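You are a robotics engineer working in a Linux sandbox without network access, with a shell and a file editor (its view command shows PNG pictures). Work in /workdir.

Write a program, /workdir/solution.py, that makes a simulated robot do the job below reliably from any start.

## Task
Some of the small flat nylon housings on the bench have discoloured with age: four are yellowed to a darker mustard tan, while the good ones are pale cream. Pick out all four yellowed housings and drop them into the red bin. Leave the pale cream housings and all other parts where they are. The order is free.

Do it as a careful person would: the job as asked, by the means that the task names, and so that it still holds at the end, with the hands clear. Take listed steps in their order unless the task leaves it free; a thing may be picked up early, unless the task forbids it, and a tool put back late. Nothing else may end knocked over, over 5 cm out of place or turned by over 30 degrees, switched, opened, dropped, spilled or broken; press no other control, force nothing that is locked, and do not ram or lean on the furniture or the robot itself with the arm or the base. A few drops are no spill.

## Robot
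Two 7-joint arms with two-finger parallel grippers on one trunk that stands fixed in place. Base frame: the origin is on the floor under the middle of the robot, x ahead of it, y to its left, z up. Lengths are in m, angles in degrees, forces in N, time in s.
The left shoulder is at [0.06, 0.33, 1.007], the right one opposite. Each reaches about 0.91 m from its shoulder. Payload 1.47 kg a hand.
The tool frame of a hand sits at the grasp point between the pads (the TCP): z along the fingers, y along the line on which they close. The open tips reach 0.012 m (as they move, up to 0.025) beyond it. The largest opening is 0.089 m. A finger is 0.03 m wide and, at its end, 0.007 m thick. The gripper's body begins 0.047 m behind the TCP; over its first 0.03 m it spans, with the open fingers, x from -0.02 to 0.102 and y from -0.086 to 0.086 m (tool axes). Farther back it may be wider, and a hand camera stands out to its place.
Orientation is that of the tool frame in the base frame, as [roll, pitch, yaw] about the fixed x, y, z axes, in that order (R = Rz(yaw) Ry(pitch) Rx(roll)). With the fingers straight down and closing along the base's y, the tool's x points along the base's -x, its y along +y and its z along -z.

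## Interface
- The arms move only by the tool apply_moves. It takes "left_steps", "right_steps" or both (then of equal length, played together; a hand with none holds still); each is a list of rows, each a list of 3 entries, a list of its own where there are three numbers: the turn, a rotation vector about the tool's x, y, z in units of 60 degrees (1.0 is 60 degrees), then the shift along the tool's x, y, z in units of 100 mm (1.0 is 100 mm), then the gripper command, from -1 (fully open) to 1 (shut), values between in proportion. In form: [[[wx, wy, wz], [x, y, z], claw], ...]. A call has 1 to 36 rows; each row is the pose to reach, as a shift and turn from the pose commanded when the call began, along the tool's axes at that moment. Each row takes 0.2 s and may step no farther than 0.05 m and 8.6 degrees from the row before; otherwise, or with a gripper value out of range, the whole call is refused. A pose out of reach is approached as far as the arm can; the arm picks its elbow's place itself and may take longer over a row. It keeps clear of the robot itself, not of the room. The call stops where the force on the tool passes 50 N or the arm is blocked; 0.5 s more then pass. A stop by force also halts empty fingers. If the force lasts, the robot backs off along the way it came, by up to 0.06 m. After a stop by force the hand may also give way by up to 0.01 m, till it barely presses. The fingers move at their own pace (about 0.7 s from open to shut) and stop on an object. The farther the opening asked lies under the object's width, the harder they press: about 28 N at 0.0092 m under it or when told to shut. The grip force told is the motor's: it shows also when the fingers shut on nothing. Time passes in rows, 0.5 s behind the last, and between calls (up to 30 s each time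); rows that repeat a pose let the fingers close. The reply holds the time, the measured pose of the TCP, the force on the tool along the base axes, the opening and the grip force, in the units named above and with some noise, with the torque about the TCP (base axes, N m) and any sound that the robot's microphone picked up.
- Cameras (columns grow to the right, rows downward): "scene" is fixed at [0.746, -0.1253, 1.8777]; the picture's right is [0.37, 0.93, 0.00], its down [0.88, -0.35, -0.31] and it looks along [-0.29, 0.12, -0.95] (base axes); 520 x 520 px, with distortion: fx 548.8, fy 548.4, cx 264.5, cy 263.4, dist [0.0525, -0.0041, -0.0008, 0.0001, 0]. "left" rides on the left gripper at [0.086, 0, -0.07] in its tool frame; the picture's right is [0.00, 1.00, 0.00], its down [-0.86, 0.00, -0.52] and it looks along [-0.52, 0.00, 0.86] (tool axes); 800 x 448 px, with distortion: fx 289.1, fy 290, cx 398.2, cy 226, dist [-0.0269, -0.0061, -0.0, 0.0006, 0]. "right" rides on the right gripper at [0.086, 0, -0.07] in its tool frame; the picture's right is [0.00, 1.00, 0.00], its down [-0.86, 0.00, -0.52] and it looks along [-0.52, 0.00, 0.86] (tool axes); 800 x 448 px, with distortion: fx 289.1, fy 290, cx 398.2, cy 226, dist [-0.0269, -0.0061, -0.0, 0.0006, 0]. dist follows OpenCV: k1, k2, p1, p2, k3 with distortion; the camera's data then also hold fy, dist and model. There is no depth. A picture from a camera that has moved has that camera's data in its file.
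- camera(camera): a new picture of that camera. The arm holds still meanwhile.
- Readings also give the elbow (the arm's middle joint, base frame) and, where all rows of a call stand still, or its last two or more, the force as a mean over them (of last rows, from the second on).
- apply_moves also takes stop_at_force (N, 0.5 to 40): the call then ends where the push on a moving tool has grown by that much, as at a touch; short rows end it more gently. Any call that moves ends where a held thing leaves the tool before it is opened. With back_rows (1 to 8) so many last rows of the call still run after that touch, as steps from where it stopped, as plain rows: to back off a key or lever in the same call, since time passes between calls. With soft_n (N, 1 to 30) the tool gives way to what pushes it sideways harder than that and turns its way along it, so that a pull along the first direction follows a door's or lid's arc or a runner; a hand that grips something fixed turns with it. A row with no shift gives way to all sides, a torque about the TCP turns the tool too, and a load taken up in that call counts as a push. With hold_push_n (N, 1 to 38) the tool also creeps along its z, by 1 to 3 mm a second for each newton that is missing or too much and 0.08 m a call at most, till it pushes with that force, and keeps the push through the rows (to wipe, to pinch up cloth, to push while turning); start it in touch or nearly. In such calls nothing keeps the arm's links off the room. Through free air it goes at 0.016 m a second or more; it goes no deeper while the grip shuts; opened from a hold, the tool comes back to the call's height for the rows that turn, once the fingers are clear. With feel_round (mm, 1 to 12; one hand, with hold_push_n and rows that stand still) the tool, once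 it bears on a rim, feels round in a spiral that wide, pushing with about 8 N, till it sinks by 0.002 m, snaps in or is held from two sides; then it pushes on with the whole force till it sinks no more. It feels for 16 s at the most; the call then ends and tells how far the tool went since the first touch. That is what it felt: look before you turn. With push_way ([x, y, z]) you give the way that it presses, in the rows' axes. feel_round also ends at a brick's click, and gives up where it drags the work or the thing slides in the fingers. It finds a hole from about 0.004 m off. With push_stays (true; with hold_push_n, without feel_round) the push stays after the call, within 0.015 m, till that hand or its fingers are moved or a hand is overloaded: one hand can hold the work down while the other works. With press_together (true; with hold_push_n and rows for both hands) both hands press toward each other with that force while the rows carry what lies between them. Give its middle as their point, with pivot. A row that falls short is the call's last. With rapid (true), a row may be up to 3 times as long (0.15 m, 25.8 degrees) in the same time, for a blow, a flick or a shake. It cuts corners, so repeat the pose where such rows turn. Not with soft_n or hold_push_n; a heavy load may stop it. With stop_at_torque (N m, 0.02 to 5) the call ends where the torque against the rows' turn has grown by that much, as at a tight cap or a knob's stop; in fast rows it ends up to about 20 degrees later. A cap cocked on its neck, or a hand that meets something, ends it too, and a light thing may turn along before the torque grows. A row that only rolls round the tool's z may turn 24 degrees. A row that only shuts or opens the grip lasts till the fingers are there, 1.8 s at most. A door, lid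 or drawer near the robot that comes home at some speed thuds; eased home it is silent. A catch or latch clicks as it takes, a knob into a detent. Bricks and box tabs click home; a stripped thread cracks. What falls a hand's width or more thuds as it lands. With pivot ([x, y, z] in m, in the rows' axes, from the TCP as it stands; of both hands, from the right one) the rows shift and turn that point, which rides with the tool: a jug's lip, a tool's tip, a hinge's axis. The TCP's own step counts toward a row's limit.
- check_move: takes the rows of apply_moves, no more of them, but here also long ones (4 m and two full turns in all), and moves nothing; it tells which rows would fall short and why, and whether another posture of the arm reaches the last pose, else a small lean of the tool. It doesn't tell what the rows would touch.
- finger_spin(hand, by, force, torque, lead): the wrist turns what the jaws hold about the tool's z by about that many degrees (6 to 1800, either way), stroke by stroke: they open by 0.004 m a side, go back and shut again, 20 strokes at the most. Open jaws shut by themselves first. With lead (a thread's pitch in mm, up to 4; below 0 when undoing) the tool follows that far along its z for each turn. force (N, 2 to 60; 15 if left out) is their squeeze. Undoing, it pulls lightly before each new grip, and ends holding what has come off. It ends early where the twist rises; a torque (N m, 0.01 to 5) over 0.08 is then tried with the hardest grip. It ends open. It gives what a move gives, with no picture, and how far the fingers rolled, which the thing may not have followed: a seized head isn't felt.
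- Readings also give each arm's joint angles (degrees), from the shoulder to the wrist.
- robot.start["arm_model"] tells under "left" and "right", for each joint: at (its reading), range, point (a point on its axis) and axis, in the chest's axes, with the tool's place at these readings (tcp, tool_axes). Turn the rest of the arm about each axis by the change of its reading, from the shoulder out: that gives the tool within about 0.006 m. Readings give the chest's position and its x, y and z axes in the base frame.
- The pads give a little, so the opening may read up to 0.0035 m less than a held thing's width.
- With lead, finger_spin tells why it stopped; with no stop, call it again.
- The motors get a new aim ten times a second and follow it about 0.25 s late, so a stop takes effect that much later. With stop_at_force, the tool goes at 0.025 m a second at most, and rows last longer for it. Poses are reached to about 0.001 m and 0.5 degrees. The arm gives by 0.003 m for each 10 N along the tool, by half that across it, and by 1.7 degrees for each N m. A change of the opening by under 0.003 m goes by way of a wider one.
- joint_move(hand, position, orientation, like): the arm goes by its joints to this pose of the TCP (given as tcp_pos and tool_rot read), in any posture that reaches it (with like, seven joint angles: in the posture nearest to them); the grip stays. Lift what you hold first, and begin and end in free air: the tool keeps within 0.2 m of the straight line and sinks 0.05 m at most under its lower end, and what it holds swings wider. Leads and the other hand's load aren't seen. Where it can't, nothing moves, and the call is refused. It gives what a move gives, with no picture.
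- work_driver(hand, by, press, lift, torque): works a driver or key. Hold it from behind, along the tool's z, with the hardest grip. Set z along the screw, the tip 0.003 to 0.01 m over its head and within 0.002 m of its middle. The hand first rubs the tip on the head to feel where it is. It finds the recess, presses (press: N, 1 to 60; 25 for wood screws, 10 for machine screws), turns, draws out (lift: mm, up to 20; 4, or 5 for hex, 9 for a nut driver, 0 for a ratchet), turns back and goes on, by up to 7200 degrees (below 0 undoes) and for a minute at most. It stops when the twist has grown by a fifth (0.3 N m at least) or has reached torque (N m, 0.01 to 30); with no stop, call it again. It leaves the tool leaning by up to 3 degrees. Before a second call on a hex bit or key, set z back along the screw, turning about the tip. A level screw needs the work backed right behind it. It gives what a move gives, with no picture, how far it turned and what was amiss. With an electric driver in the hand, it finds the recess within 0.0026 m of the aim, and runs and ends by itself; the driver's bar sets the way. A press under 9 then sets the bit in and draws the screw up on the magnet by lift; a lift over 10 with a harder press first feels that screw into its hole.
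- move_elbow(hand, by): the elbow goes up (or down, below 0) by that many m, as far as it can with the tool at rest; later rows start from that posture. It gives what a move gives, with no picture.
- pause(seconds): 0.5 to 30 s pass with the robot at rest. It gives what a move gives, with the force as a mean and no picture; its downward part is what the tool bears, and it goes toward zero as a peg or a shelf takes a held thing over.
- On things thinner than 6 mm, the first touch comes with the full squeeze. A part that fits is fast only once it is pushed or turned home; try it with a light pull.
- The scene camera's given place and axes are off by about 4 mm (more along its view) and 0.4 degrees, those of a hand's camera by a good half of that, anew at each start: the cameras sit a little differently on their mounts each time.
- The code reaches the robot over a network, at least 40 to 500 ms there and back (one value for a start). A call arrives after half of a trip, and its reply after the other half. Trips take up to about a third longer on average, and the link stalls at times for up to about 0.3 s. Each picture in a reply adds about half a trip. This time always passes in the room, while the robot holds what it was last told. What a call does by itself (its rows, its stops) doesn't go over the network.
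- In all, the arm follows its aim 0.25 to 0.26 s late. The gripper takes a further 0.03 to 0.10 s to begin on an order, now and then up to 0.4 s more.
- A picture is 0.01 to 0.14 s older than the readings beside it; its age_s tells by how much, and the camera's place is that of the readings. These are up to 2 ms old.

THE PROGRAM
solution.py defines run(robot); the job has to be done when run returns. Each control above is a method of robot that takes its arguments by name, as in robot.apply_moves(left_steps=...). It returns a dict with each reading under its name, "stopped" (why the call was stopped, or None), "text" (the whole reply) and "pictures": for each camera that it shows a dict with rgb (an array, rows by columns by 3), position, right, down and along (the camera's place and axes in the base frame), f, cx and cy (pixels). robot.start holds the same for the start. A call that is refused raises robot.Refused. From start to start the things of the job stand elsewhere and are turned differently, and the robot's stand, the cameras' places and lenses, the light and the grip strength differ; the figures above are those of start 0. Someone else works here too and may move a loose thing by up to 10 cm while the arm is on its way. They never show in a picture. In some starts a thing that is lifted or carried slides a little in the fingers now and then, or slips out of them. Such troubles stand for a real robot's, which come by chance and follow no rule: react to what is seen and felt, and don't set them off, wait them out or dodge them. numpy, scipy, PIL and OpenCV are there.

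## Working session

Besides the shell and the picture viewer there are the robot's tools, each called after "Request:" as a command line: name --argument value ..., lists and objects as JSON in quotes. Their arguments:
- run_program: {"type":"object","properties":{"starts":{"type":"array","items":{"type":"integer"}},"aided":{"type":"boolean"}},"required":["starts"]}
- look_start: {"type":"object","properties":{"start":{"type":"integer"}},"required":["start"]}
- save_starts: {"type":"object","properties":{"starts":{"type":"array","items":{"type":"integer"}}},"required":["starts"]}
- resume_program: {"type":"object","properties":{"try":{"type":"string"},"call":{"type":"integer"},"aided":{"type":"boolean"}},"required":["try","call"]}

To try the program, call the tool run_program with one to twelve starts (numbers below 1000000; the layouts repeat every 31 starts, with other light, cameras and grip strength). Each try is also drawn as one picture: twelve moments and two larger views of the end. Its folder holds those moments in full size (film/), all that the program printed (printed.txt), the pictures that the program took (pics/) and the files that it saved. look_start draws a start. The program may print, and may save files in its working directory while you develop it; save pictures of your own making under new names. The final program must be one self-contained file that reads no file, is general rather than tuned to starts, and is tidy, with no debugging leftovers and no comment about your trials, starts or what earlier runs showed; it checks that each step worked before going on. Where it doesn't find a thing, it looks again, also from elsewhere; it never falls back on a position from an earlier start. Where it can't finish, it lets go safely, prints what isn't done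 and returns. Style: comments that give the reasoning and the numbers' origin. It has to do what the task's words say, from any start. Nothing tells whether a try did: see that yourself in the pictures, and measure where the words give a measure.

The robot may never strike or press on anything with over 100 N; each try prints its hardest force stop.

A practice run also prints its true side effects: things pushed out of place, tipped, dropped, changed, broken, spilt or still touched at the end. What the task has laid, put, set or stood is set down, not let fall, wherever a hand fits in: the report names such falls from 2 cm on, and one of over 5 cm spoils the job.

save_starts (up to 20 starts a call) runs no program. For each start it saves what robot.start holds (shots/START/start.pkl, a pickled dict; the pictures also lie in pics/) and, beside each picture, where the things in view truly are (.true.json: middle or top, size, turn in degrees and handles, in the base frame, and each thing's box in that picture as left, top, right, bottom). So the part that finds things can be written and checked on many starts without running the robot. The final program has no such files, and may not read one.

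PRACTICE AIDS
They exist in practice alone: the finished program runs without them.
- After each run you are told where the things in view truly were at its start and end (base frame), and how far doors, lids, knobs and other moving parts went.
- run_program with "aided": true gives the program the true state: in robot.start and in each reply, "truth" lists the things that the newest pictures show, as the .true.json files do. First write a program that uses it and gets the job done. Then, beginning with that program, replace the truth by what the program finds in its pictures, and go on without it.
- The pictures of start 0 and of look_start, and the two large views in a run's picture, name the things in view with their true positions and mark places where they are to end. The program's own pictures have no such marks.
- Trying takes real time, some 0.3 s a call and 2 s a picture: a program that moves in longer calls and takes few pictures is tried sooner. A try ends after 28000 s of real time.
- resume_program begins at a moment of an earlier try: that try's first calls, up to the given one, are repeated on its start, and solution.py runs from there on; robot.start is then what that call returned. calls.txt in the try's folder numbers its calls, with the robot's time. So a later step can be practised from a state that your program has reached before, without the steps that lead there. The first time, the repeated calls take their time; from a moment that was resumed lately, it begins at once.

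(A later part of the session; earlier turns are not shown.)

View /workdir/dev/scene0.png

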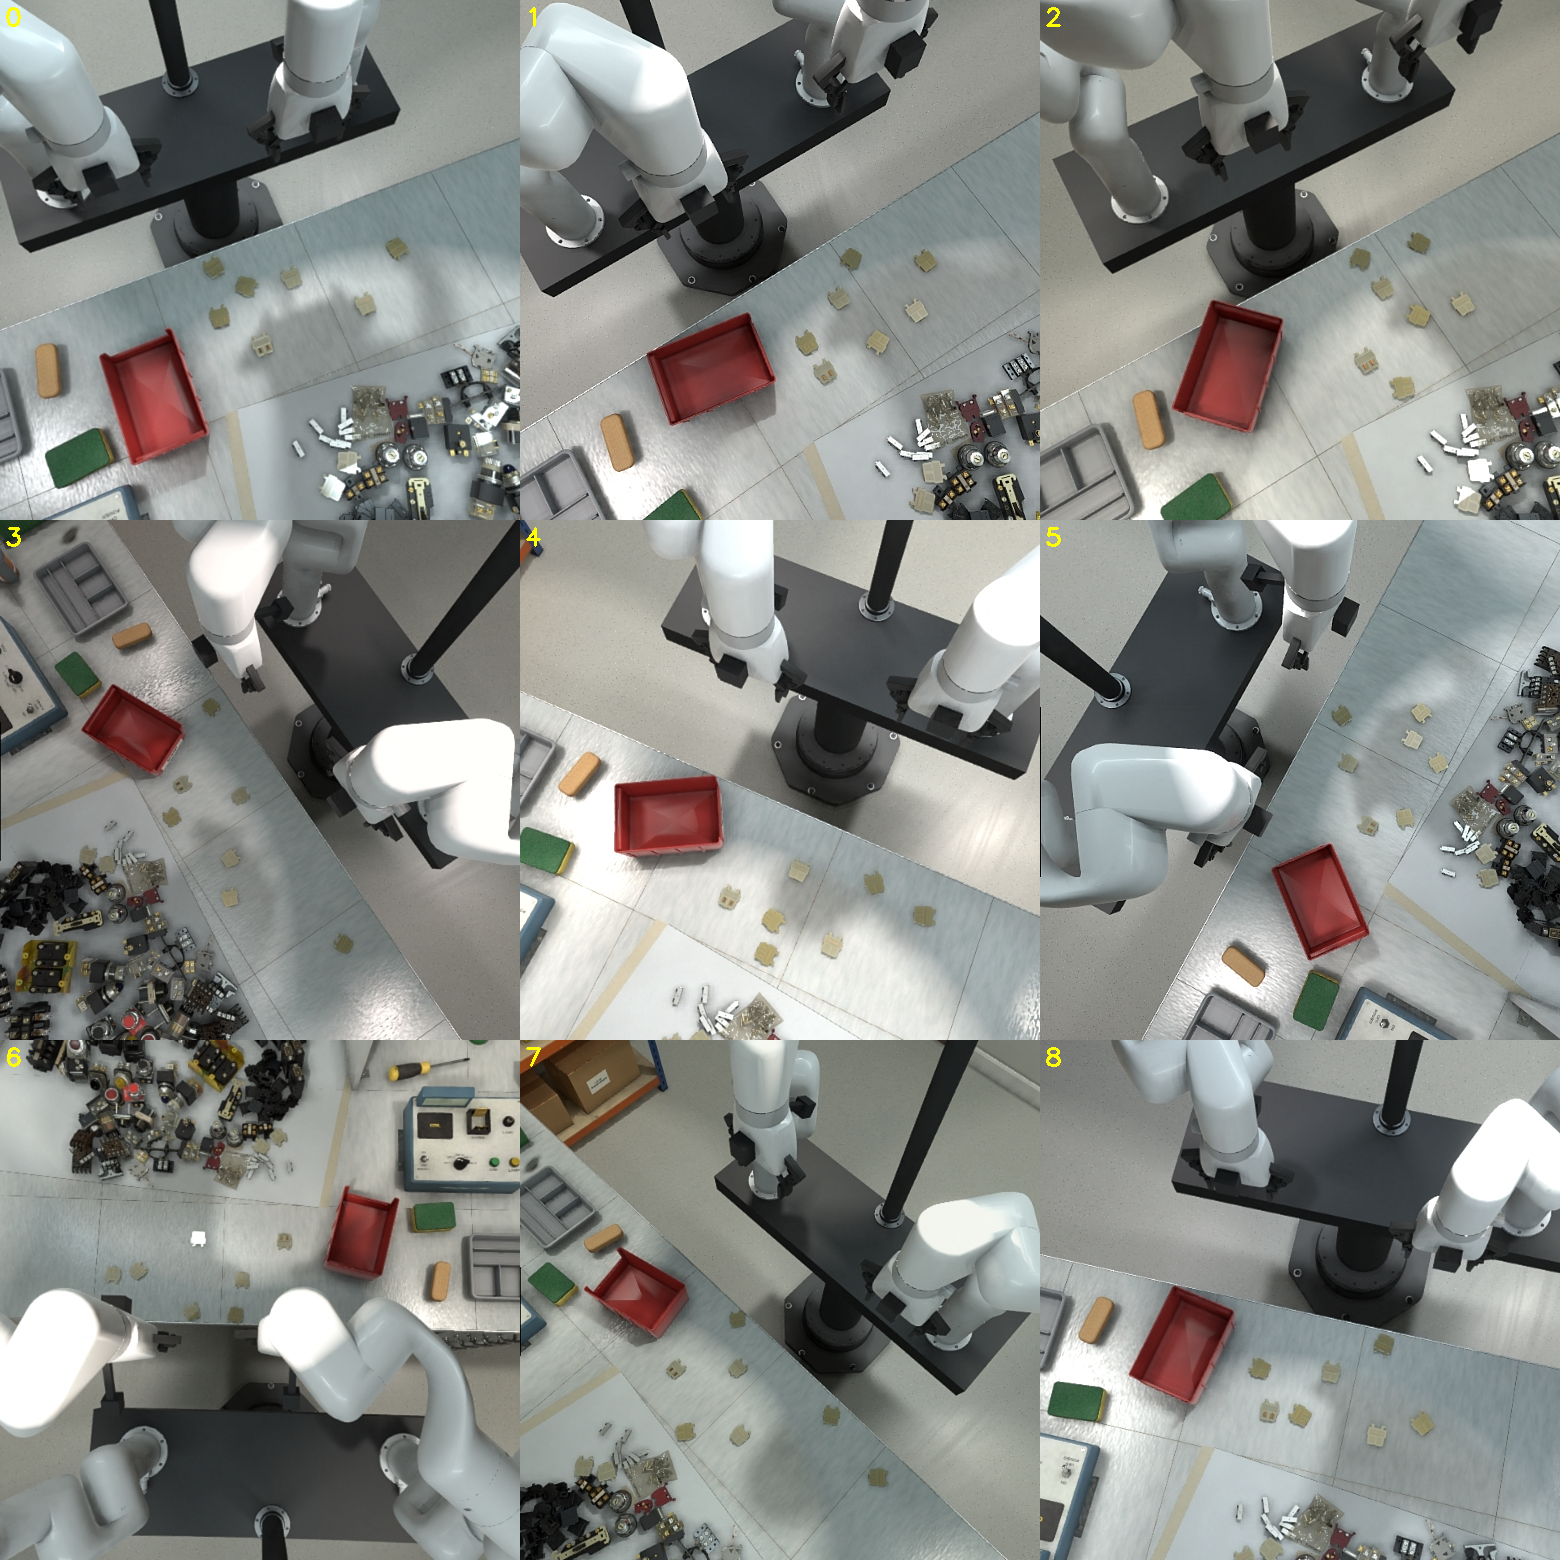

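View /workdir/dev/scene1.png

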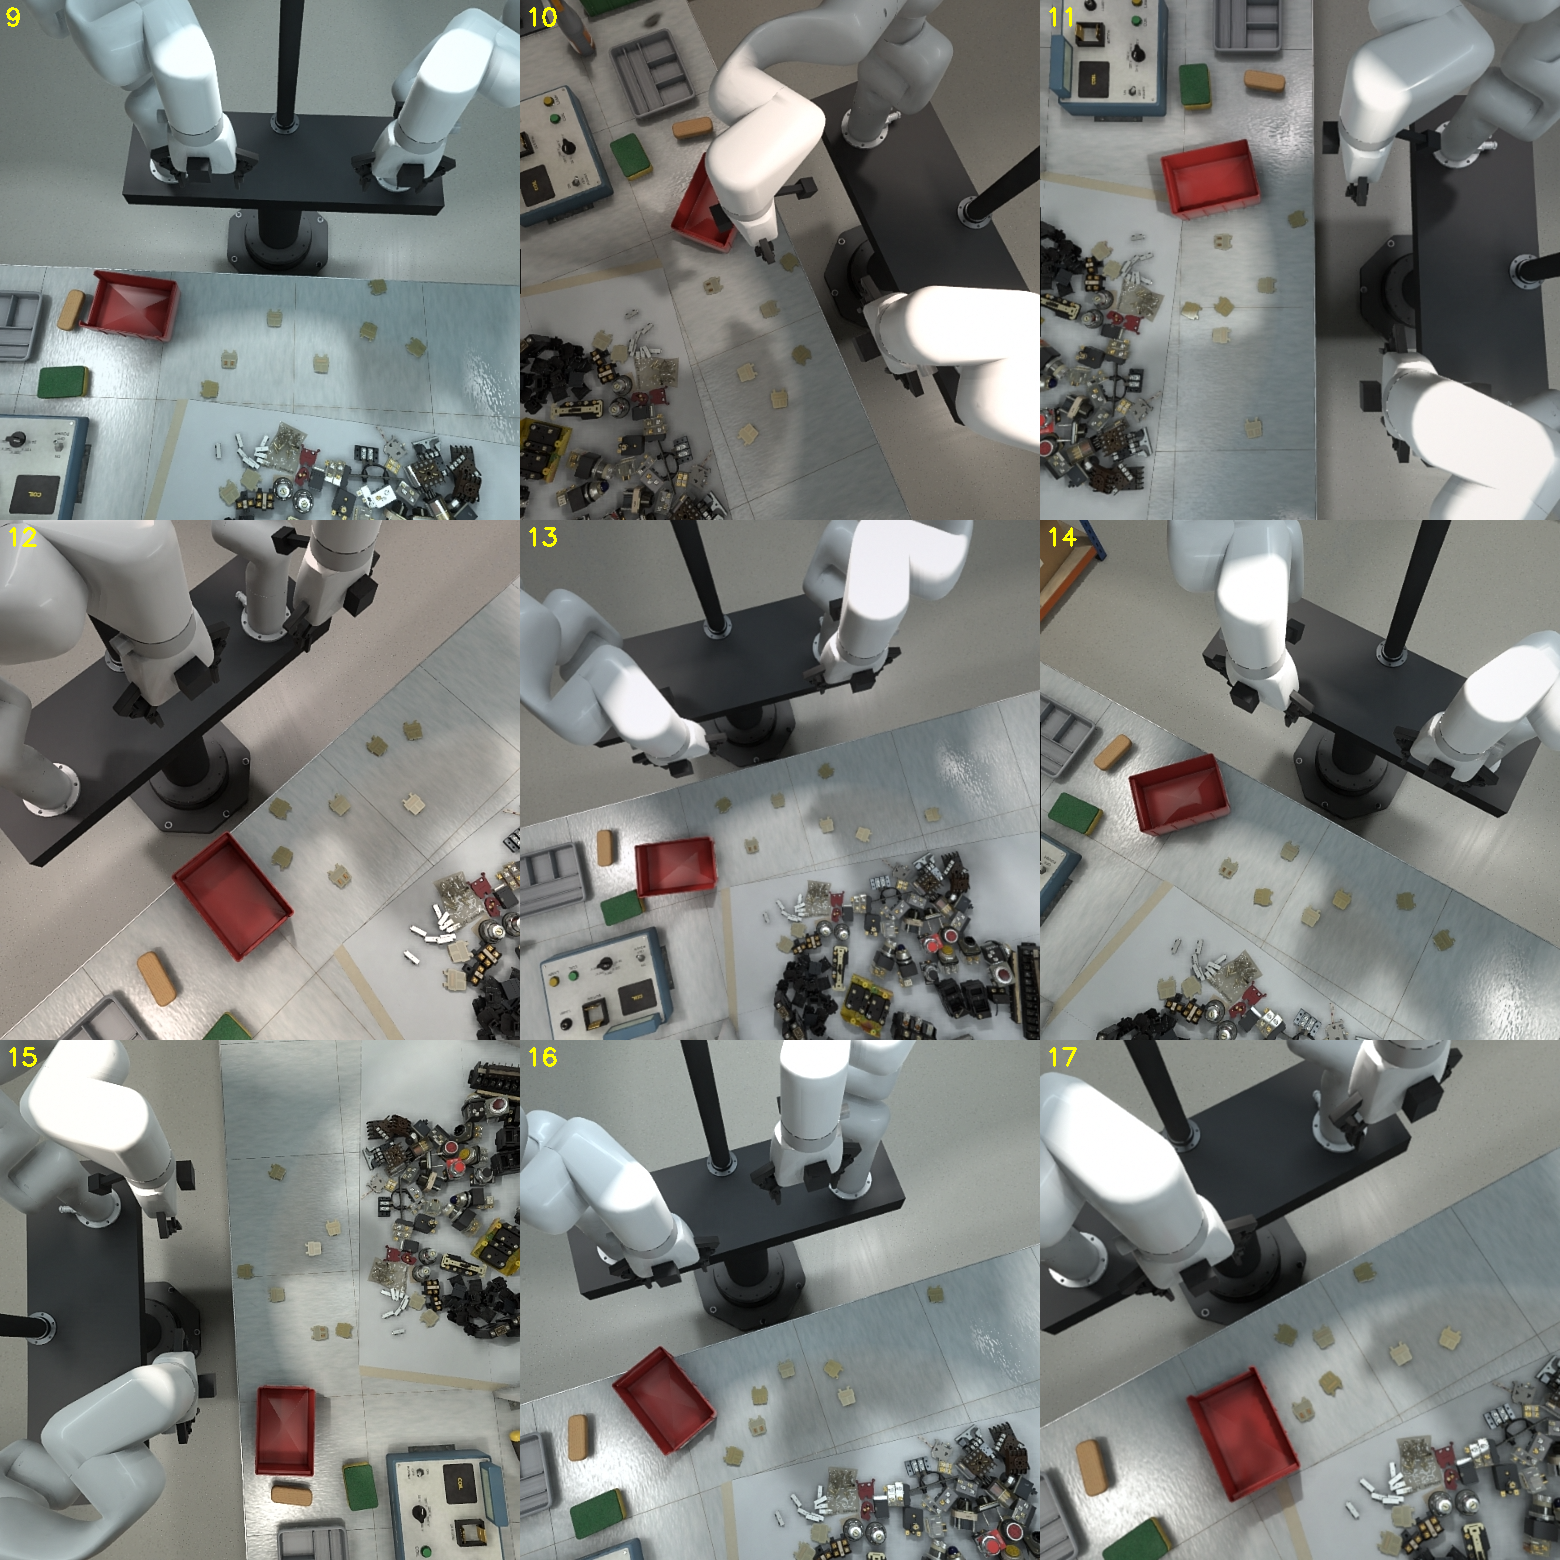

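View /workdir/dev/scene2.png

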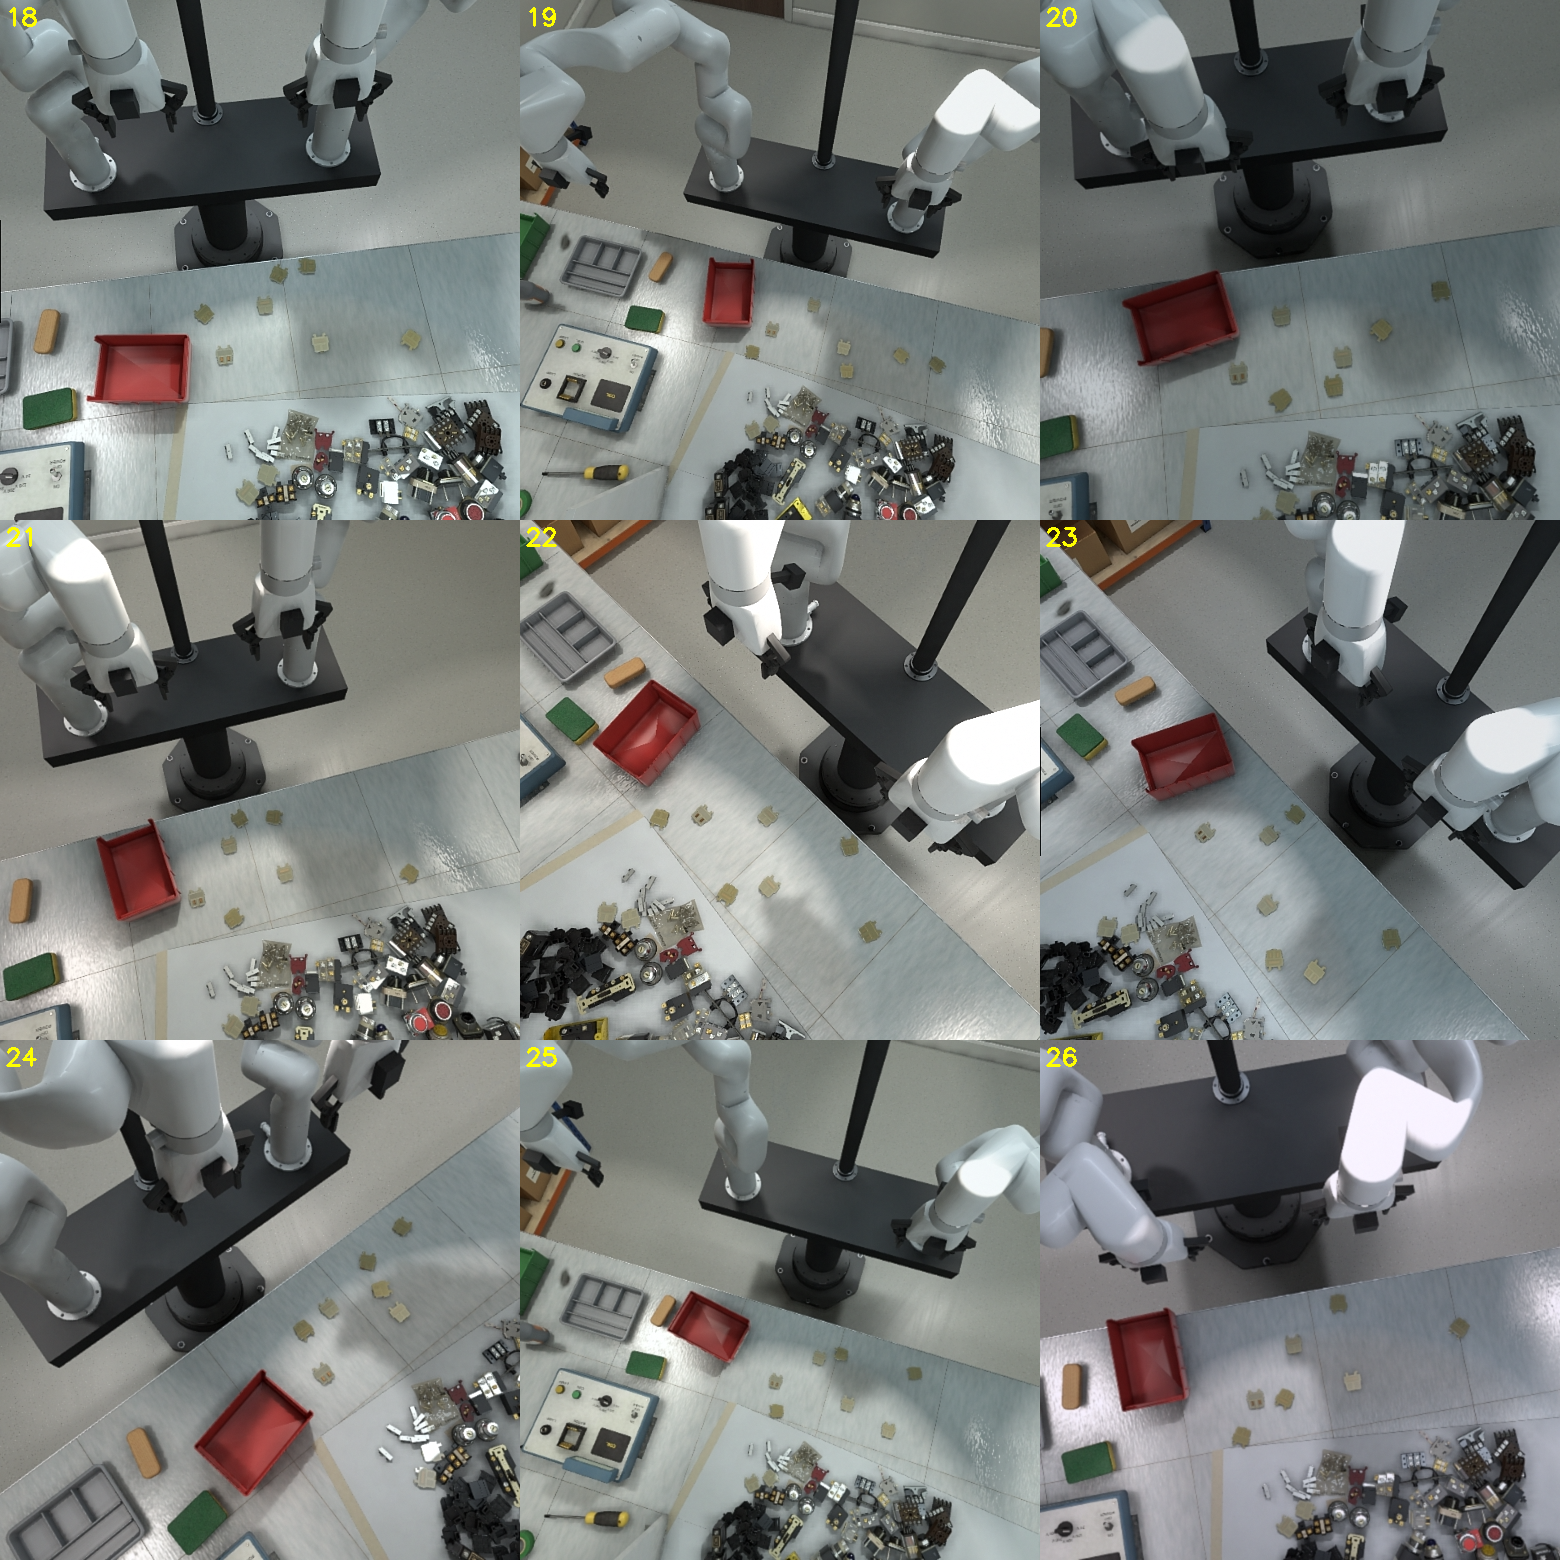

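```bash
cd /workdir; cat > dev/lib0.py <<'E'
import numpy as np, pickle, cv2
from scipy.spatial.transform import Rotation as Rot
def rot(rpy): return Rot.from_euler('xyz',rpy,degrees=True).as_matrix()
def down(yaw,tilt=0):
    # yaw: heading of tool x ; tilt about tool y
    c,s=np.cos(np.radians(yaw)),np.sin(np.radians(yaw))
    R=np.array([[c,s,0],[s,-c,0],[0,0,-1.]])
    return R@Rot.from_euler('y',tilt,degrees=True).as_matrix()
class B:
    def __init__(s,robot):
        s.r=robot; s.last=robot.start; s.g={'left':-1,'right':-1}
    def pose(s,h): return np.array(s.last[h+'_tcp_pos']),rot(s.last[h+'_tool_rot'])
    def rows(s,h,p,R,g,step=0.04,hold=0):
        p0,R0=s.pose(h)
        d=R0.T@(np.array(p)-p0); w=Rot.from_matrix(R0.T@R).as_rotvec(degrees=True)
        n=int(max(1,np.ceil(np.linalg.norm(d)/step),np.ceil(np.linalg.norm(w)/8)))
        rows=[[list(w*k/n/60),list(d*k/n*10),g] for k in range(1,n+1)]
        return rows+[rows[-1]]*hold
    def go(s,h,p,R,width=None,step=0.04,hold=0,**kw):
        if width is not None: s.g[h]=float(np.clip(1-2*width/0.089,-1,1))
        s.last=s.r.apply_moves(**{h+'_steps':s.rows(h,p,R,s.g[h],step,hold)},**kw)
        l=s.last
        print(h,'t',l['time'],'aim',np.round(p,4),'at',l[h+'_tcp_pos'],l[h+'_tool_rot'],'F',l[h+'_wrist_force'],'w',l[h+'_grip_width'],l[h+'_gripper_force'],l['stopped'],list(l.get('pictures',{})),l[h+'_joint angles'])
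        return l
E
cat dev/lib0.py > solution.py; cat >> solution.py <<'E'
def run(robot):
    b=B(robot)
    T=robot.start['truth']
    print(type(T), T if not isinstance(T,list) else T[0])
    h='left'
    R=down(180)
    l=b.go(h,[0.50,0.255,1.05],R)
    print(l['text'])
    print(l.keys())
    c=robot.camera(camera='left'); print(c.keys()); print(c['text'])
    for z in (0.98,0.93):
        b.go(h,[0.508,0.255,z],R,0.06,hold=1)
    # tip extension at several openings
    for w in (0.089,0.07,0.06,0.05,0.04,0.03,0.0):
        b.go(h,[0.52,0.38,0.90],R,w,hold=3)
        l=b.go(h,[0.52,0.38,0.865],R,w,step=0.004,stop_at_force=4)
        print(l['text'].split('\n')[0:1], [x for x in l['text'].split('\n') if 'stop' in x.lower()])
        b.go(h,[0.52,0.38,0.91],R,w)
    R=down(193)
    b.go(h,[0.508,0.255,0.93],R,0.058,hold=2)
    b.go(h,[0.508,0.255,0.895],R,0.058,hold=1)
    l=b.go(h,[0.508,0.255,0.87],R,0.058,step=0.004,stop_at_force=4)
    p=np.array(l['left_tcp_pos'])
    b.go(h,[0.508,0.255,p[2]+0.004],R,0.058)
    b.go(h,[0.508,0.255,p[2]+0.004],R,0.02,hold=3)
    b.go(h,[0.508,0.255,0.98],R,hold=1)
    for q in ([0.6,-0.26,1.0],[0.6,-0.1,0.95],[0.76,0.02,0.885]):
        rows=b.rows(h,q,down(180),0.5,step=0.1)
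        print(robot.check_move(left_steps=rows)['text'])
    c=robot.check_move(left_steps=rows); print({k:v for k,v in c.items() if k!='pictures'})
    robot.camera(camera='scene'); robot.camera(camera='right')
E
```

```text
(no output)
```

Request:
run_program --starts '[0]' --aided true

```text
start 0: the program ran to its end; ended at 46 s after 37 calls; force stops 0; side effects: nylon is still touched; picture: runs/003_start0/film.png
truly, at the start (base frame, m): yellowed nylon housing middle [0.504, -0.115, 0.864], turned -95.0 degrees; red scrap bin middle [0.605, -0.264, 0.9], turned -90.0 degrees; yellowed nylon housing middle [0.409, -0.092, 0.864], turned -78.0 degrees; yellowed nylon housing middle [0.508, 0.255, 0.864], turned 103.0 degrees; yellowed nylon housing middle [0.47, -0.046, 0.864], turned 138.0 degrees; pale nylon housing middle [0.484, 0.04, 0.864], turned -90.0 degrees; pale nylon housing middle [0.584, 0.15, 0.864], turned -90.0 degrees; nail brush middle [0.49, -0.43, 0.877], turned -10.0 degrees; pale nylon housing middle [0.583, -0.06, 0.864], turned -90.0 degrees
truly, at the end (base frame, m): yellowed nylon housing middle [0.504, -0.115, 0.864], turned -95.0 degrees; red scrap bin middle [0.605, -0.264, 0.9], turned -90.0 degrees; yellowed nylon housing middle [0.409, -0.092, 0.864], turned -78.0 degrees; yellowed nylon housing middle [0.508, 0.255, 0.957], turned 103.0 degrees; yellowed nylon housing middle [0.47, -0.046, 0.864], turned 138.0 degrees; pale nylon housing middle [0.584, 0.15, 0.864], turned -90.0 degrees; pale nylon housing middle [0.484, 0.04, 0.864], turned -90.0 degrees; grey terminal block with a red wire middle [0.744, 0.301, 0.864], turned -90.0 degrees; long rail clamp middle [0.743, 0.37, 0.866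], turned -90.0 degrees; two-pole barrier strip middle [0.771, 0.245, 0.87], turned -94.0 degrees; short rail clamp middle [0.745, 0.397, 0.866], turned -81.0 degrees; two-pole nylon block middle [0.789, 0.299, 0.868], turned -121.0 degrees; relay socket middle [0.782, 0.377, 0.885], turned -70.0 degrees; relay socket middle [0.794, 0.361, 0.899], turned 117.0 degrees; relay socket middle [0.78, 0.381, 0.869], turned -67.0 degrees; steel bar with a black loop middle [0.805, 0.263, 0.868], turned -91.0 degrees
0] degrees about the base axes)', 'truth': [{'name': 'yellowed nylon housing', 'centre': [0.504, -0.115, 0.864], 'size': [0.036, 0.039, 0.008], 'yaw': -95.0, 'tilt': 0, 'foot_top_z': [0.86, 0.868]}, {'name': 'red scrap bin', 'centre': [0.605, -0.264, 0.9], 'size': [0.13, 0.19, 0.08], 'yaw': -90.0, 'tilt': 0, 'foot_top_z': [0.86, 0.941], 'handles': [[0.513, -0.265, 0.9]]}, {'name': 'yellowed nylon housing', 'centre': [0.409, -0.092, 0.864], 'size': [0.036, 0.039, 0.008], 'yaw': -78.0, 'tilt': 0, 'foot_top_z': [0.86, 0.868]}, {'name': 'yellowed nylon housing', 'centre': [0.508, 0.255, 0.957], 'size': [0.036, 0.039, 0.008], 'yaw': 103.0, 'tilt': 0, 'foot_top_z': [0.953, 0.961]}, {'name': 'yellowed nylon housing', 'centre': [0.47, -0.046, 0.864], 'size': [0.036, 0.039, 0.008], 'yaw': 138.0, 'tilt': 0, 'foot_top_z': [0.86, 0.868]}, {'name': 'pale nylon housing', 'centre': [0.584, 0.15, 0.864], 'size': [0.036, 0.039, 0.008], 'yaw': -90.0, 'tilt': 0, 'foot_top_z': [0.86, 0.868]}, {'name': 'pale nylon housing', 'centre': [0.484, 0.04, 0.864], 'size': [0.036, 0.039, 0.008], 'yaw': -90.0, 'tilt': 0, 'foot_top_z': [0.86, 0.868]}, {'name': 'grey terminal block with a red wire', 'centre': [0.744, 0.301, 0.864], 'size': [0.066, 0.066, 0.006], 'yaw': -90.0, 'tilt': 0, 'foot_top_z':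 [0.861, 0.867]}, {'name': 'long rail clamp', 'centre': [0.743, 0.37, 0.866], 'size': [0.057, 0.036, 0.01], 'yaw': -90.0, 'tilt': 0, 'foot_top_z': [0.861, 0.871]}, {'name': 'two-pole barrier strip', 'centre': [0.771, 0.245, 0.87], 'size': [0.05, 0.035, 0.018], 'yaw': -94.0, 'tilt': 0, 'foot_top_z': [0.861, 0.879]}, {'name': 'short rail clamp', 'centre': [0.745, 0.397, 0.866], 'size': [0.017, 0.021, 0.01], 'yaw': -81.0, 'tilt': 0, 'foot_top_z': [0.861, 0.871]}, {'name': 'two-pole nylon block', 'centre': [0.789, 0.299, 0.868], 'size': [0.027, 0.022, 0.015], 'yaw': -121.0, 'tilt': 0, 'foot_top_z': [0.861, 0.876]}, {'name': 'relay socket', 'centre': [0.782, 0.377, 0.885], 'size': [0.043, 0.05, 0.016], 'yaw': -70.0, 'tilt': 0, 'foot_top_z': [0.877, 0.893]}, {'name': 'relay socket', 'centre': [0.794, 0.361, 0.899], 'size': [0.043, 0.05, 0.016], 'yaw': 117.0, 'tilt': 164, 'foot_top_z': [0.885, 0.914]}, {'name': 'relay socket', 'centre': [0.78, 0.381, 0.869], 'size': [0.043, 0.05, 0.016], 'yaw': -67.0, 'tilt': 0, 'foot_top_z': [0.861, 0.877]}, {'name': 'steel bar with a black loop', 'centre': [0.805, 0.263, 0.868], 'size': [0.115, 0.036, 0.014], 'yaw': -91.0, 'tilt': 0, 'foot_top_z': [0.861, 0.875]}]}
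```

```bash
cd /workdir; cut -c1-420 runs/003_start0/printed.txt; ls runs/003_start0 runs/003_start0/pics | head -40; head -5 runs/003_start0/calls.txt | cut -c1-200
```

```text
<class 'list'> {'name': 'yellowed nylon housing', 'centre': [0.504, -0.115, 0.864], 'size': [0.036, 0.039, 0.008], 'yaw': -95.0, 'tilt': 0, 'foot_top_z': [0.86, 0.868]}
left t 2.1 aim [0.5   0.255 1.05 ] at [0.5001, 0.2548, 1.0508] [-179.9, -0.1, 179.9] F [0.0, 0.0, -0.1] w 0.0888 0.0 None [] [24.8, -6.6, -14.2, 110.2, -1.6, 76.3, -169.1]
time: 2.1
left_tcp_pos: [0.5001, 0.2548, 1.0508]
left_tool_rot: [-179.9, -0.1, 179.9]
left_wrist_force: [0.0, 0.0, -0.1]
left_ft_torque: [0.02, -0.02, 0.02]
left_grip_width: 0.0888
left_gripper_force: 0.0
left_joint angles: [24.8, -6.6, -14.2, 110.2, -1.6, 76.3, -169.1]
left_elbow: [0.0808, 0.3351, 1.3042]
right_tcp_pos: [0.3391, -0.1955, 1.1595]
right_tool_rot: [-180.0, 0.0, 180.0]
right_wrist_force: [-0.3, 0.6, -0.3]
right_ft_torque: [0.0, 0.02, 0.0]
right_grip_width: 0.0889
right_gripper_force: 0.0
right_joint angles: [69.1, -34.8, -26.8, 111.7, -15.2, 99.8, -136.1]
right_elbow: [0.0378, -0.4564, 1.275]
left joints allow a turn about the tool's z of: [0.0, -340.0]
chest position: [-0.0001, -0.0001, 1.0071]
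chest axes: [[1.0, 0.0, 0.0], [0.0, 1.0, 0.0001], [0.0, -0.0001, 1.0]]
dict_keys(['stopped', 'text', 'time', 'left_tcp_pos', 'left_tool_rot', 'left_wrist_force', 'left_ft_torque', 'left_grip_width', 'left_gripper_force', 'left_joint angles', 'left_elbow', 'right_tcp_pos', 'right_tool_rot', 'right_wrist_force', 'right_ft_torque', 'right_grip_width', 'right_gripper_force', 'right_joint angles', 'right_elbow', "left joints allow a turn about the tool's z of", 'chest position', 'chest axes'
dict_keys(['stopped', 'text', 'taken', 'truth', 'pictures'])
taken
left t 3.4 aim [0.508 0.255 0.98 ] at [0.5073, 0.2552, 0.9793] [-180.0, -0.1, -180.0] F [0.1, -0.3, 0.5] w 0.0598 0.1 None [] [24.3, -3.5, -14.5, 118.7, -1.0, 64.8, -169.8]
left t 4.6 aim [0.508 0.255 0.93 ] at [0.508, 0.2555, 0.93] [-180.0, -0.1, -180.0] F [0.6, 0.6, 0.0] w 0.0598 0.0 None [] [23.9, -0.6, -14.4, 123.9, -0.2, 56.7, -170.4]
left t 8.5 aim [0.52 0.38 0.9 ] at [0.5213, 0.3792, 0.8999] [179.7, 0.2, 180.0] F [0.5, -0.9, 0.0] w 0.0888 0.1 None [] [95.4, -50.3, -85.9, 120.6, -53.4, 73.8, -147.9]
left t 10.9 aim [0.52  0.38  0.865] at [0.5199, 0.38, 0.8725] [-179.9, 0.0, -179.9] F [-0.5, -0.4, 1.4] w 0.0888 0.4 stopped in row 9 (left hand): the force on the tool changed by as much as was asked; the commanded pose now lies on the row's line, as far along as the tool got [] [96.4, -51.4, -89.5, 122.3, -55.7, 70.8, -147.0]
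['time: 10.9'] ["stopped in row 9 (left hand): the force on the tool changed by as much as was asked; the commanded pose now lies on the row's line, as far along as the tool got"]
left t 11.8 aim [0.52 0.38 0.91] at [0.5204, 0.3801, 0.9098] [-179.8, 0.1, -179.9] F [0.5, 0.1, 0.1] w 0.0888 0.0 None [] [94.6, -49.9, -84.7, 119.9, -52.0, 74.7, -148.6]
left t 13.2 aim [0.52 0.38 0.9 ] at [0.5196, 0.3801, 0.9001] [-179.8, 0.1, -180.0] F [1.2, 0.1, 0.0] w 0.07 0.1 None [] [94.9, -50.2, -85.9, 120.7, -52.8, 73.6, -148.4]
left t 15.3 aim [0.52  0.38  0.865] at [0.5199, 0.38, 0.8788] [179.7, 0.2, -180.0] F [-0.6, 0.0, 0.4] w 0.07 0.6 stopped in row 8 (left hand): the force on the tool changed by as much as was asked; the commanded pose now lies on the row's line, as far along as the tool got [] [96.0, -50.6, -88.7, 122.1, -55.0, 71.2, -147.3]
['time: 15.3'] ["stopped in row 8 (left hand): the force on the tool changed by as much as was asked; the commanded pose now lies on the row's line, as far along as the tool got"]
left t 16.1 aim [0.52 0.38 0.91] at [0.5193, 0.3812, 0.9092] [-179.9, -0.4, -179.9] F [-0.7, 0.1, 0.2] w 0.07 0.1 None [] [94.7, -49.6, -85.0, 119.7, -51.6, 75.0, -149.0]
left t 17.6 aim [0.52 0.38 0.9 ] at [0.5203, 0.3792, 0.9005] [179.7, 0.2, 180.0] F [-0.6, 0.3, -0.7] w 0.0601 0.0 None [] [95.1, -49.6, -85.9, 120.8, -52.8, 73.4, -148.2]
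left t 19.6 aim [0.52  0.38  0.865] at [0.5205, 0.3794, 0.8812] [-179.9, 0.0, -180.0] F [-0.9, -0.2, 1.2] w 0.0601 0.1 stopped in row 7 (left hand): the force on the tool changed by as much as was asked; the commanded pose now lies on the row's line, as far along as the tool got [] [96.2, -50.4, -88.7, 121.7, -54.3, 71.3, -147.7]
['time: 19.6'] ["stopped in row 7 (left hand): the force on the tool changed by as much as was asked; the commanded pose now lies on the row's line, as far along as the tool got"]
left t 20.4 aim [0.52 0.38 0.91] at [0.5203, 0.3796, 0.9101] [-179.8, 0.1, -180.0] F [-0.4, -1.1, -0.3] w 0.0601 0.0 None [] [94.6, -49.4, -84.8, 120.0, -51.5, 74.4, -149.0]
left t 21.8 aim [0.52 0.38 0.9 ] at [0.5198, 0.3804, 0.8994] [179.9, 0.1, 179.7] F [-0.6, -0.4, -0.1] w 0.0501 0.0 None [] [94.9, -49.6, -86.1, 120.8, -52.6, 73.3, -148.8]
left t 23.7 aim [0.52  0.38  0.865] at [0.5195, 0.3794, 0.8828] [179.9, 0.0, 179.7] F [-0.5, -0.5, 0.3] w 0.0501 0.5 stopped in row 6 (left hand): the force on the tool changed by as much as was asked; the commanded pose now lies on the row's line, as far along as the tool got [] [95.8, -50.1, -88.3, 121.9, -54.1, 71.4, -148.1]
['time: 23.7'] ["stopped in row 6 (left hand): the force on the tool changed by as much as was asked; the commanded pose now lies on the row's line, as far along as the tool got"]
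left t 24.5 aim [0.52 0.38 0.91] at [0.5195, 0.3815, 0.9101] [180.0, 0.1, -179.8] F [-0.5, 1.4, -0.8] w 0.0501 0.1 None [] [94.3, -49.0, -84.8, 120.1, -51.4, 74.3, -149.0]
left t 25.9 aim [0.52 0.38 0.9 ] at [0.5206, 0.3788, 0.9001] [179.9, 0.1, -179.8] F [1.1, -0.7, 0.0] w 0.0398 0.1 None [] [95.2, -49.2, -86.3, 120.6, -52.2, 73.1, -148.4]
left t 27.8 aim [0.52  0.38  0.865] at [0.5204, 0.3799, 0.884] [180.0, 0.0, -179.8] F [0.0, -0.1, 0.3] w 0.0398 0.1 stopped in row 6 (left hand): the force on the tool changed by as much as was asked; the commanded pose now lies on the row's line, as far along as the tool got [] [95.9, -49.8, -88.4, 121.7, -53.7, 71.3, -147.9]
['time: 27.8'] ["stopped in row 6 (left hand): the force on the tool changed by as much as was asked; the commanded pose now lies on the row's line, as far along as the tool got"]
left t 28.6 aim [0.52 0.38 0.91] at [0.5201, 0.3792, 0.9107] [179.8, -0.4, 179.7] F [0.2, 0.5, 0.1] w 0.0398 0.2 None [] [95.1, -48.6, -85.2, 119.6, -51.0, 74.7, -149.4]
left t 30.0 aim [0.52 0.38 0.9 ] at [0.5204, 0.3802, 0.9] [-179.6, -0.1, -179.8] F [0.6, 0.3, 0.2] w 0.0303 0.1 None [] [95.0, -49.3, -86.4, 120.5, -51.9, 73.0, -148.9]
left t 31.8 aim [0.52  0.38  0.865] at [0.5192, 0.3803, 0.8849] [-180.0, 0.0, -179.8] F [0.7, -0.7, 0.8] w 0.0303 0.6 stopped in row 5 (left hand): the force on the tool changed by as much as was asked; the commanded pose now lies on the row's line, as far along as the tool got [] [95.5, -49.5, -88.2, 121.9, -53.5, 71.2, -148.1]
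['time: 31.8'] ["stopped in row 5 (left hand): the force on the tool changed by as much as was asked; the commanded pose now lies on the row's line, as far along as the tool got"]
left t 32.6 aim [0.52 0.38 0.91] at [0.5205, 0.3806, 0.9103] [180.0, 0.1, 179.7] F [0.5, 0.7, -0.1] w 0.0303 0.1 None [] [94.5, -48.7, -85.1, 120.0, -51.1, 74.0, -149.6]
left t 34.0 aim [0.52 0.38 0.9 ] at [0.5195, 0.38, 0.8995] [179.9, 0.1, -179.8] F [0.8, -0.2, -0.4] w 0.0 22.2 None [] [94.8, -48.9, -86.3, 121.0, -52.0, 72.7, -148.6]
left t 35.8 aim [0.52  0.38  0.865] at [0.52, 0.3789, 0.8845] [180.0, 0.1, -179.8] F [-0.4, 0.1, 0.2] w 0.0 22.5 stopped in row 6 (left hand): the force on the tool changed by as much as was asked; the commanded pose now lies on the row's line, as far along as the tool got [] [95.8, -49.3, -88.4, 121.8, -53.4, 70.9, -148.0]
['time: 35.8'] ["stopped in row 6 (left hand): the force on the tool changed by as much as was asked; the commanded pose now lies on the row's line, as far along as the tool got"]
left t 36.6 aim [0.52 0.38 0.91] at [0.5205, 0.3812, 0.9099] [180.0, 0.2, 179.7] F [-0.1, 0.2, 0.5] w 0.0 22.4 None [] [94.4, -48.5, -85.2, 120.0, -51.1, 73.8, -149.8]
left t 38.4 aim [0.508 0.255 0.93 ] at [0.5085, 0.2554, 0.9313] [179.8, -0.3, -167.1] F [0.5, 0.0, -0.3] w 0.0575 0.1 None [] [106.1, -40.1, -83.3, 120.4, -42.3, 71.6, -125.8]
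left t 39.4 aim [0.508 0.255 0.895] at [0.5083, 0.2552, 0.895] [-179.9, 0.0, -167.1] F [-0.5, 0.0, 0.2] w 0.0575 0.0 None [] [108.1, -40.8, -88.1, 123.7, -45.5, 66.2, -124.2]
left t 41.1 aim [0.508 0.255 0.87 ] at [0.5076, 0.254, 0.8816] [-179.9, 0.0, -167.1] F [0.2, -0.2, 0.3] w 0.0575 0.0 stopped in row 6 (left hand): the force on the tool changed by as much as was asked; the commanded pose now lies on the row's line, as far along as the tool got [] [109.2, -41.1, -90.2, 124.7, -46.7, 64.5, -123.5]
left t 41.9 aim [0.508  0.255  0.8856] at [0.5078, 0.2549, 0.8851] [-179.9, 0.0, -166.6] F [0.0, -0.2, -0.4] w 0.0575 0.1 None [] [108.8, -40.9, -89.6, 124.5, -46.3, 64.8, -123.3]
left t 43.3 aim [0.508  0.255  0.8856] at [0.5079, 0.255, 0.8861] [-179.9, 0.0, -167.1] F [0.1, 0.0, 0.1] w 0.0362 27.9 None [] [108.7, -41.0, -89.4, 124.4, -46.4, 65.0, -123.8]
left t 44.7 aim [0.508 0.255 0.98 ] at [0.5083, 0.2546, 0.9794] [-179.9, 0.0, -167.1] F [0.5, 1.0, 0.4] w 0.0362 28.2 None [] [103.6, -38.6, -77.5, 116.1, -38.6, 77.0, -127.6]
left hand would fall short: row 5, 6 (row 5: the arm is stretched; short by 0.056 m and 1.0 degrees; no clear posture reaches the last pose from here)
every row is in reach
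left hand would fall short: row 4 (row 4: the arm is stretched; short by 0.062 m and 3.0 degrees; no clear posture reaches the last pose from here; it does with the tool turned by [0.0, -30.0, 0.0] degrees about the base axes)
{'stopped': None, 'text': 'left hand would fall short: row 4 (row 4: the arm is stretched; short by 0.062 m and 3.0 degrees; no clear posture reaches the last pose from here; it does with the tool turned by [0.0, -30.0, 0.0] degrees about the base axes)', 'left hand would fall short': 'row 4 (row 4: the arm is stretched; short by 0.062 m and 3.0 degrees; no clear posture reaches the last pose from here; it does with 
runs/003_start0:
calls.txt
film
film.png
pics
printed.txt
solution.py

runs/003_start0/pics:
000_left.json
000_left.png
000_right.json
000_right.png
000_scene.json
000_scene.png
002_left.json
002_left.png
043_scene.json
043_scene.png
044_right.json
044_right.png
1 2.1 s apply_moves
2 2.2 s camera
3 3.4 s apply_moves
4 4.6 s apply_moves
5 8.5 s apply_moves
```

View /workdir/runs/003_start0/film.png

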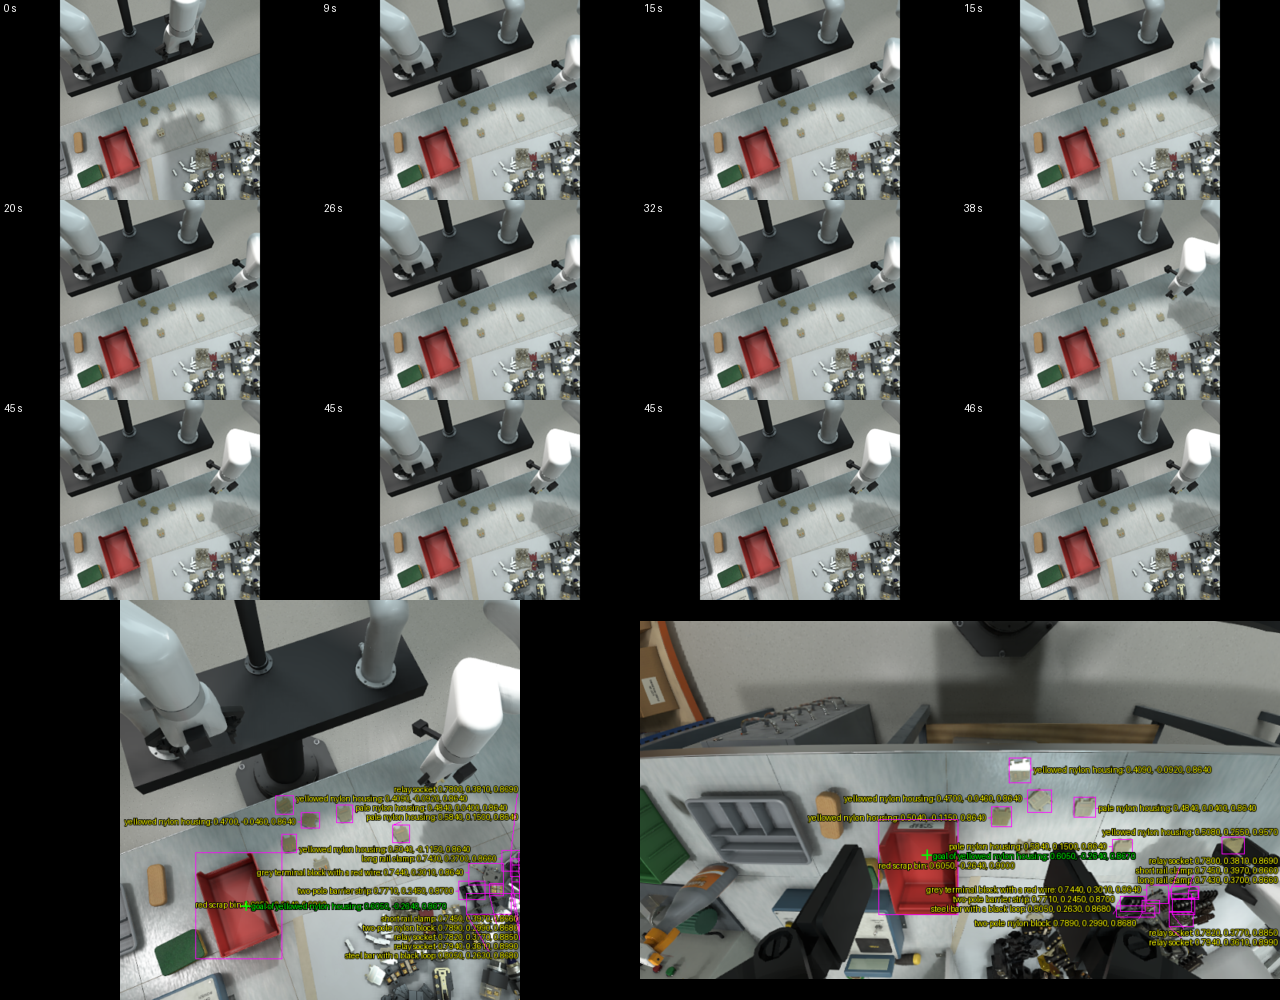

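```bash
cd /workdir; cat dev/lib0.py > solution.py; cat >> solution.py <<'E'
def run(robot):
    b=B(robot); shots=[]
    def snap(h,tag):
        c=robot.camera(camera=h); shots.append((tag,h,c['pictures'][h],c['truth'],b.last))
    h='left'
    for (x,y,yaw) in [(0.508,0.255,193),(0.584,0.15,180),(0.583,-0.06,180)]:
        R=down(yaw)
        for z in (0.98,0.92):
            b.go(h,[x,y,z],R,0.089,hold=2); snap(h,'close')
        b.go(h,[x,y,0.98],R)
    R=down(193)
    b.go(h,[0.508,0.255,0.98],R,0.055,hold=2)
    b.go(h,[0.508,0.255,0.886],R,0.055,hold=2); snap(h,'pre')
    b.go(h,[0.508,0.255,0.886],R,0.02,hold=3); snap(h,'grip')
    b.go(h,[0.508,0.255,0.98],R,hold=1); snap(h,'lift')
    # side view of the left gripper from the right camera
    b.go(h,[0.50,0.05,1.0],down(180),hold=1)
    snap('right','side'); snap('scene','side')
    b.go(h,[0.50,0.05,1.0],down(270),hold=1)
    snap('right','side'); snap('scene','side')
    pickle.dump(shots,open('shots.pkl','wb'))
E
```

```text
(no output)
```

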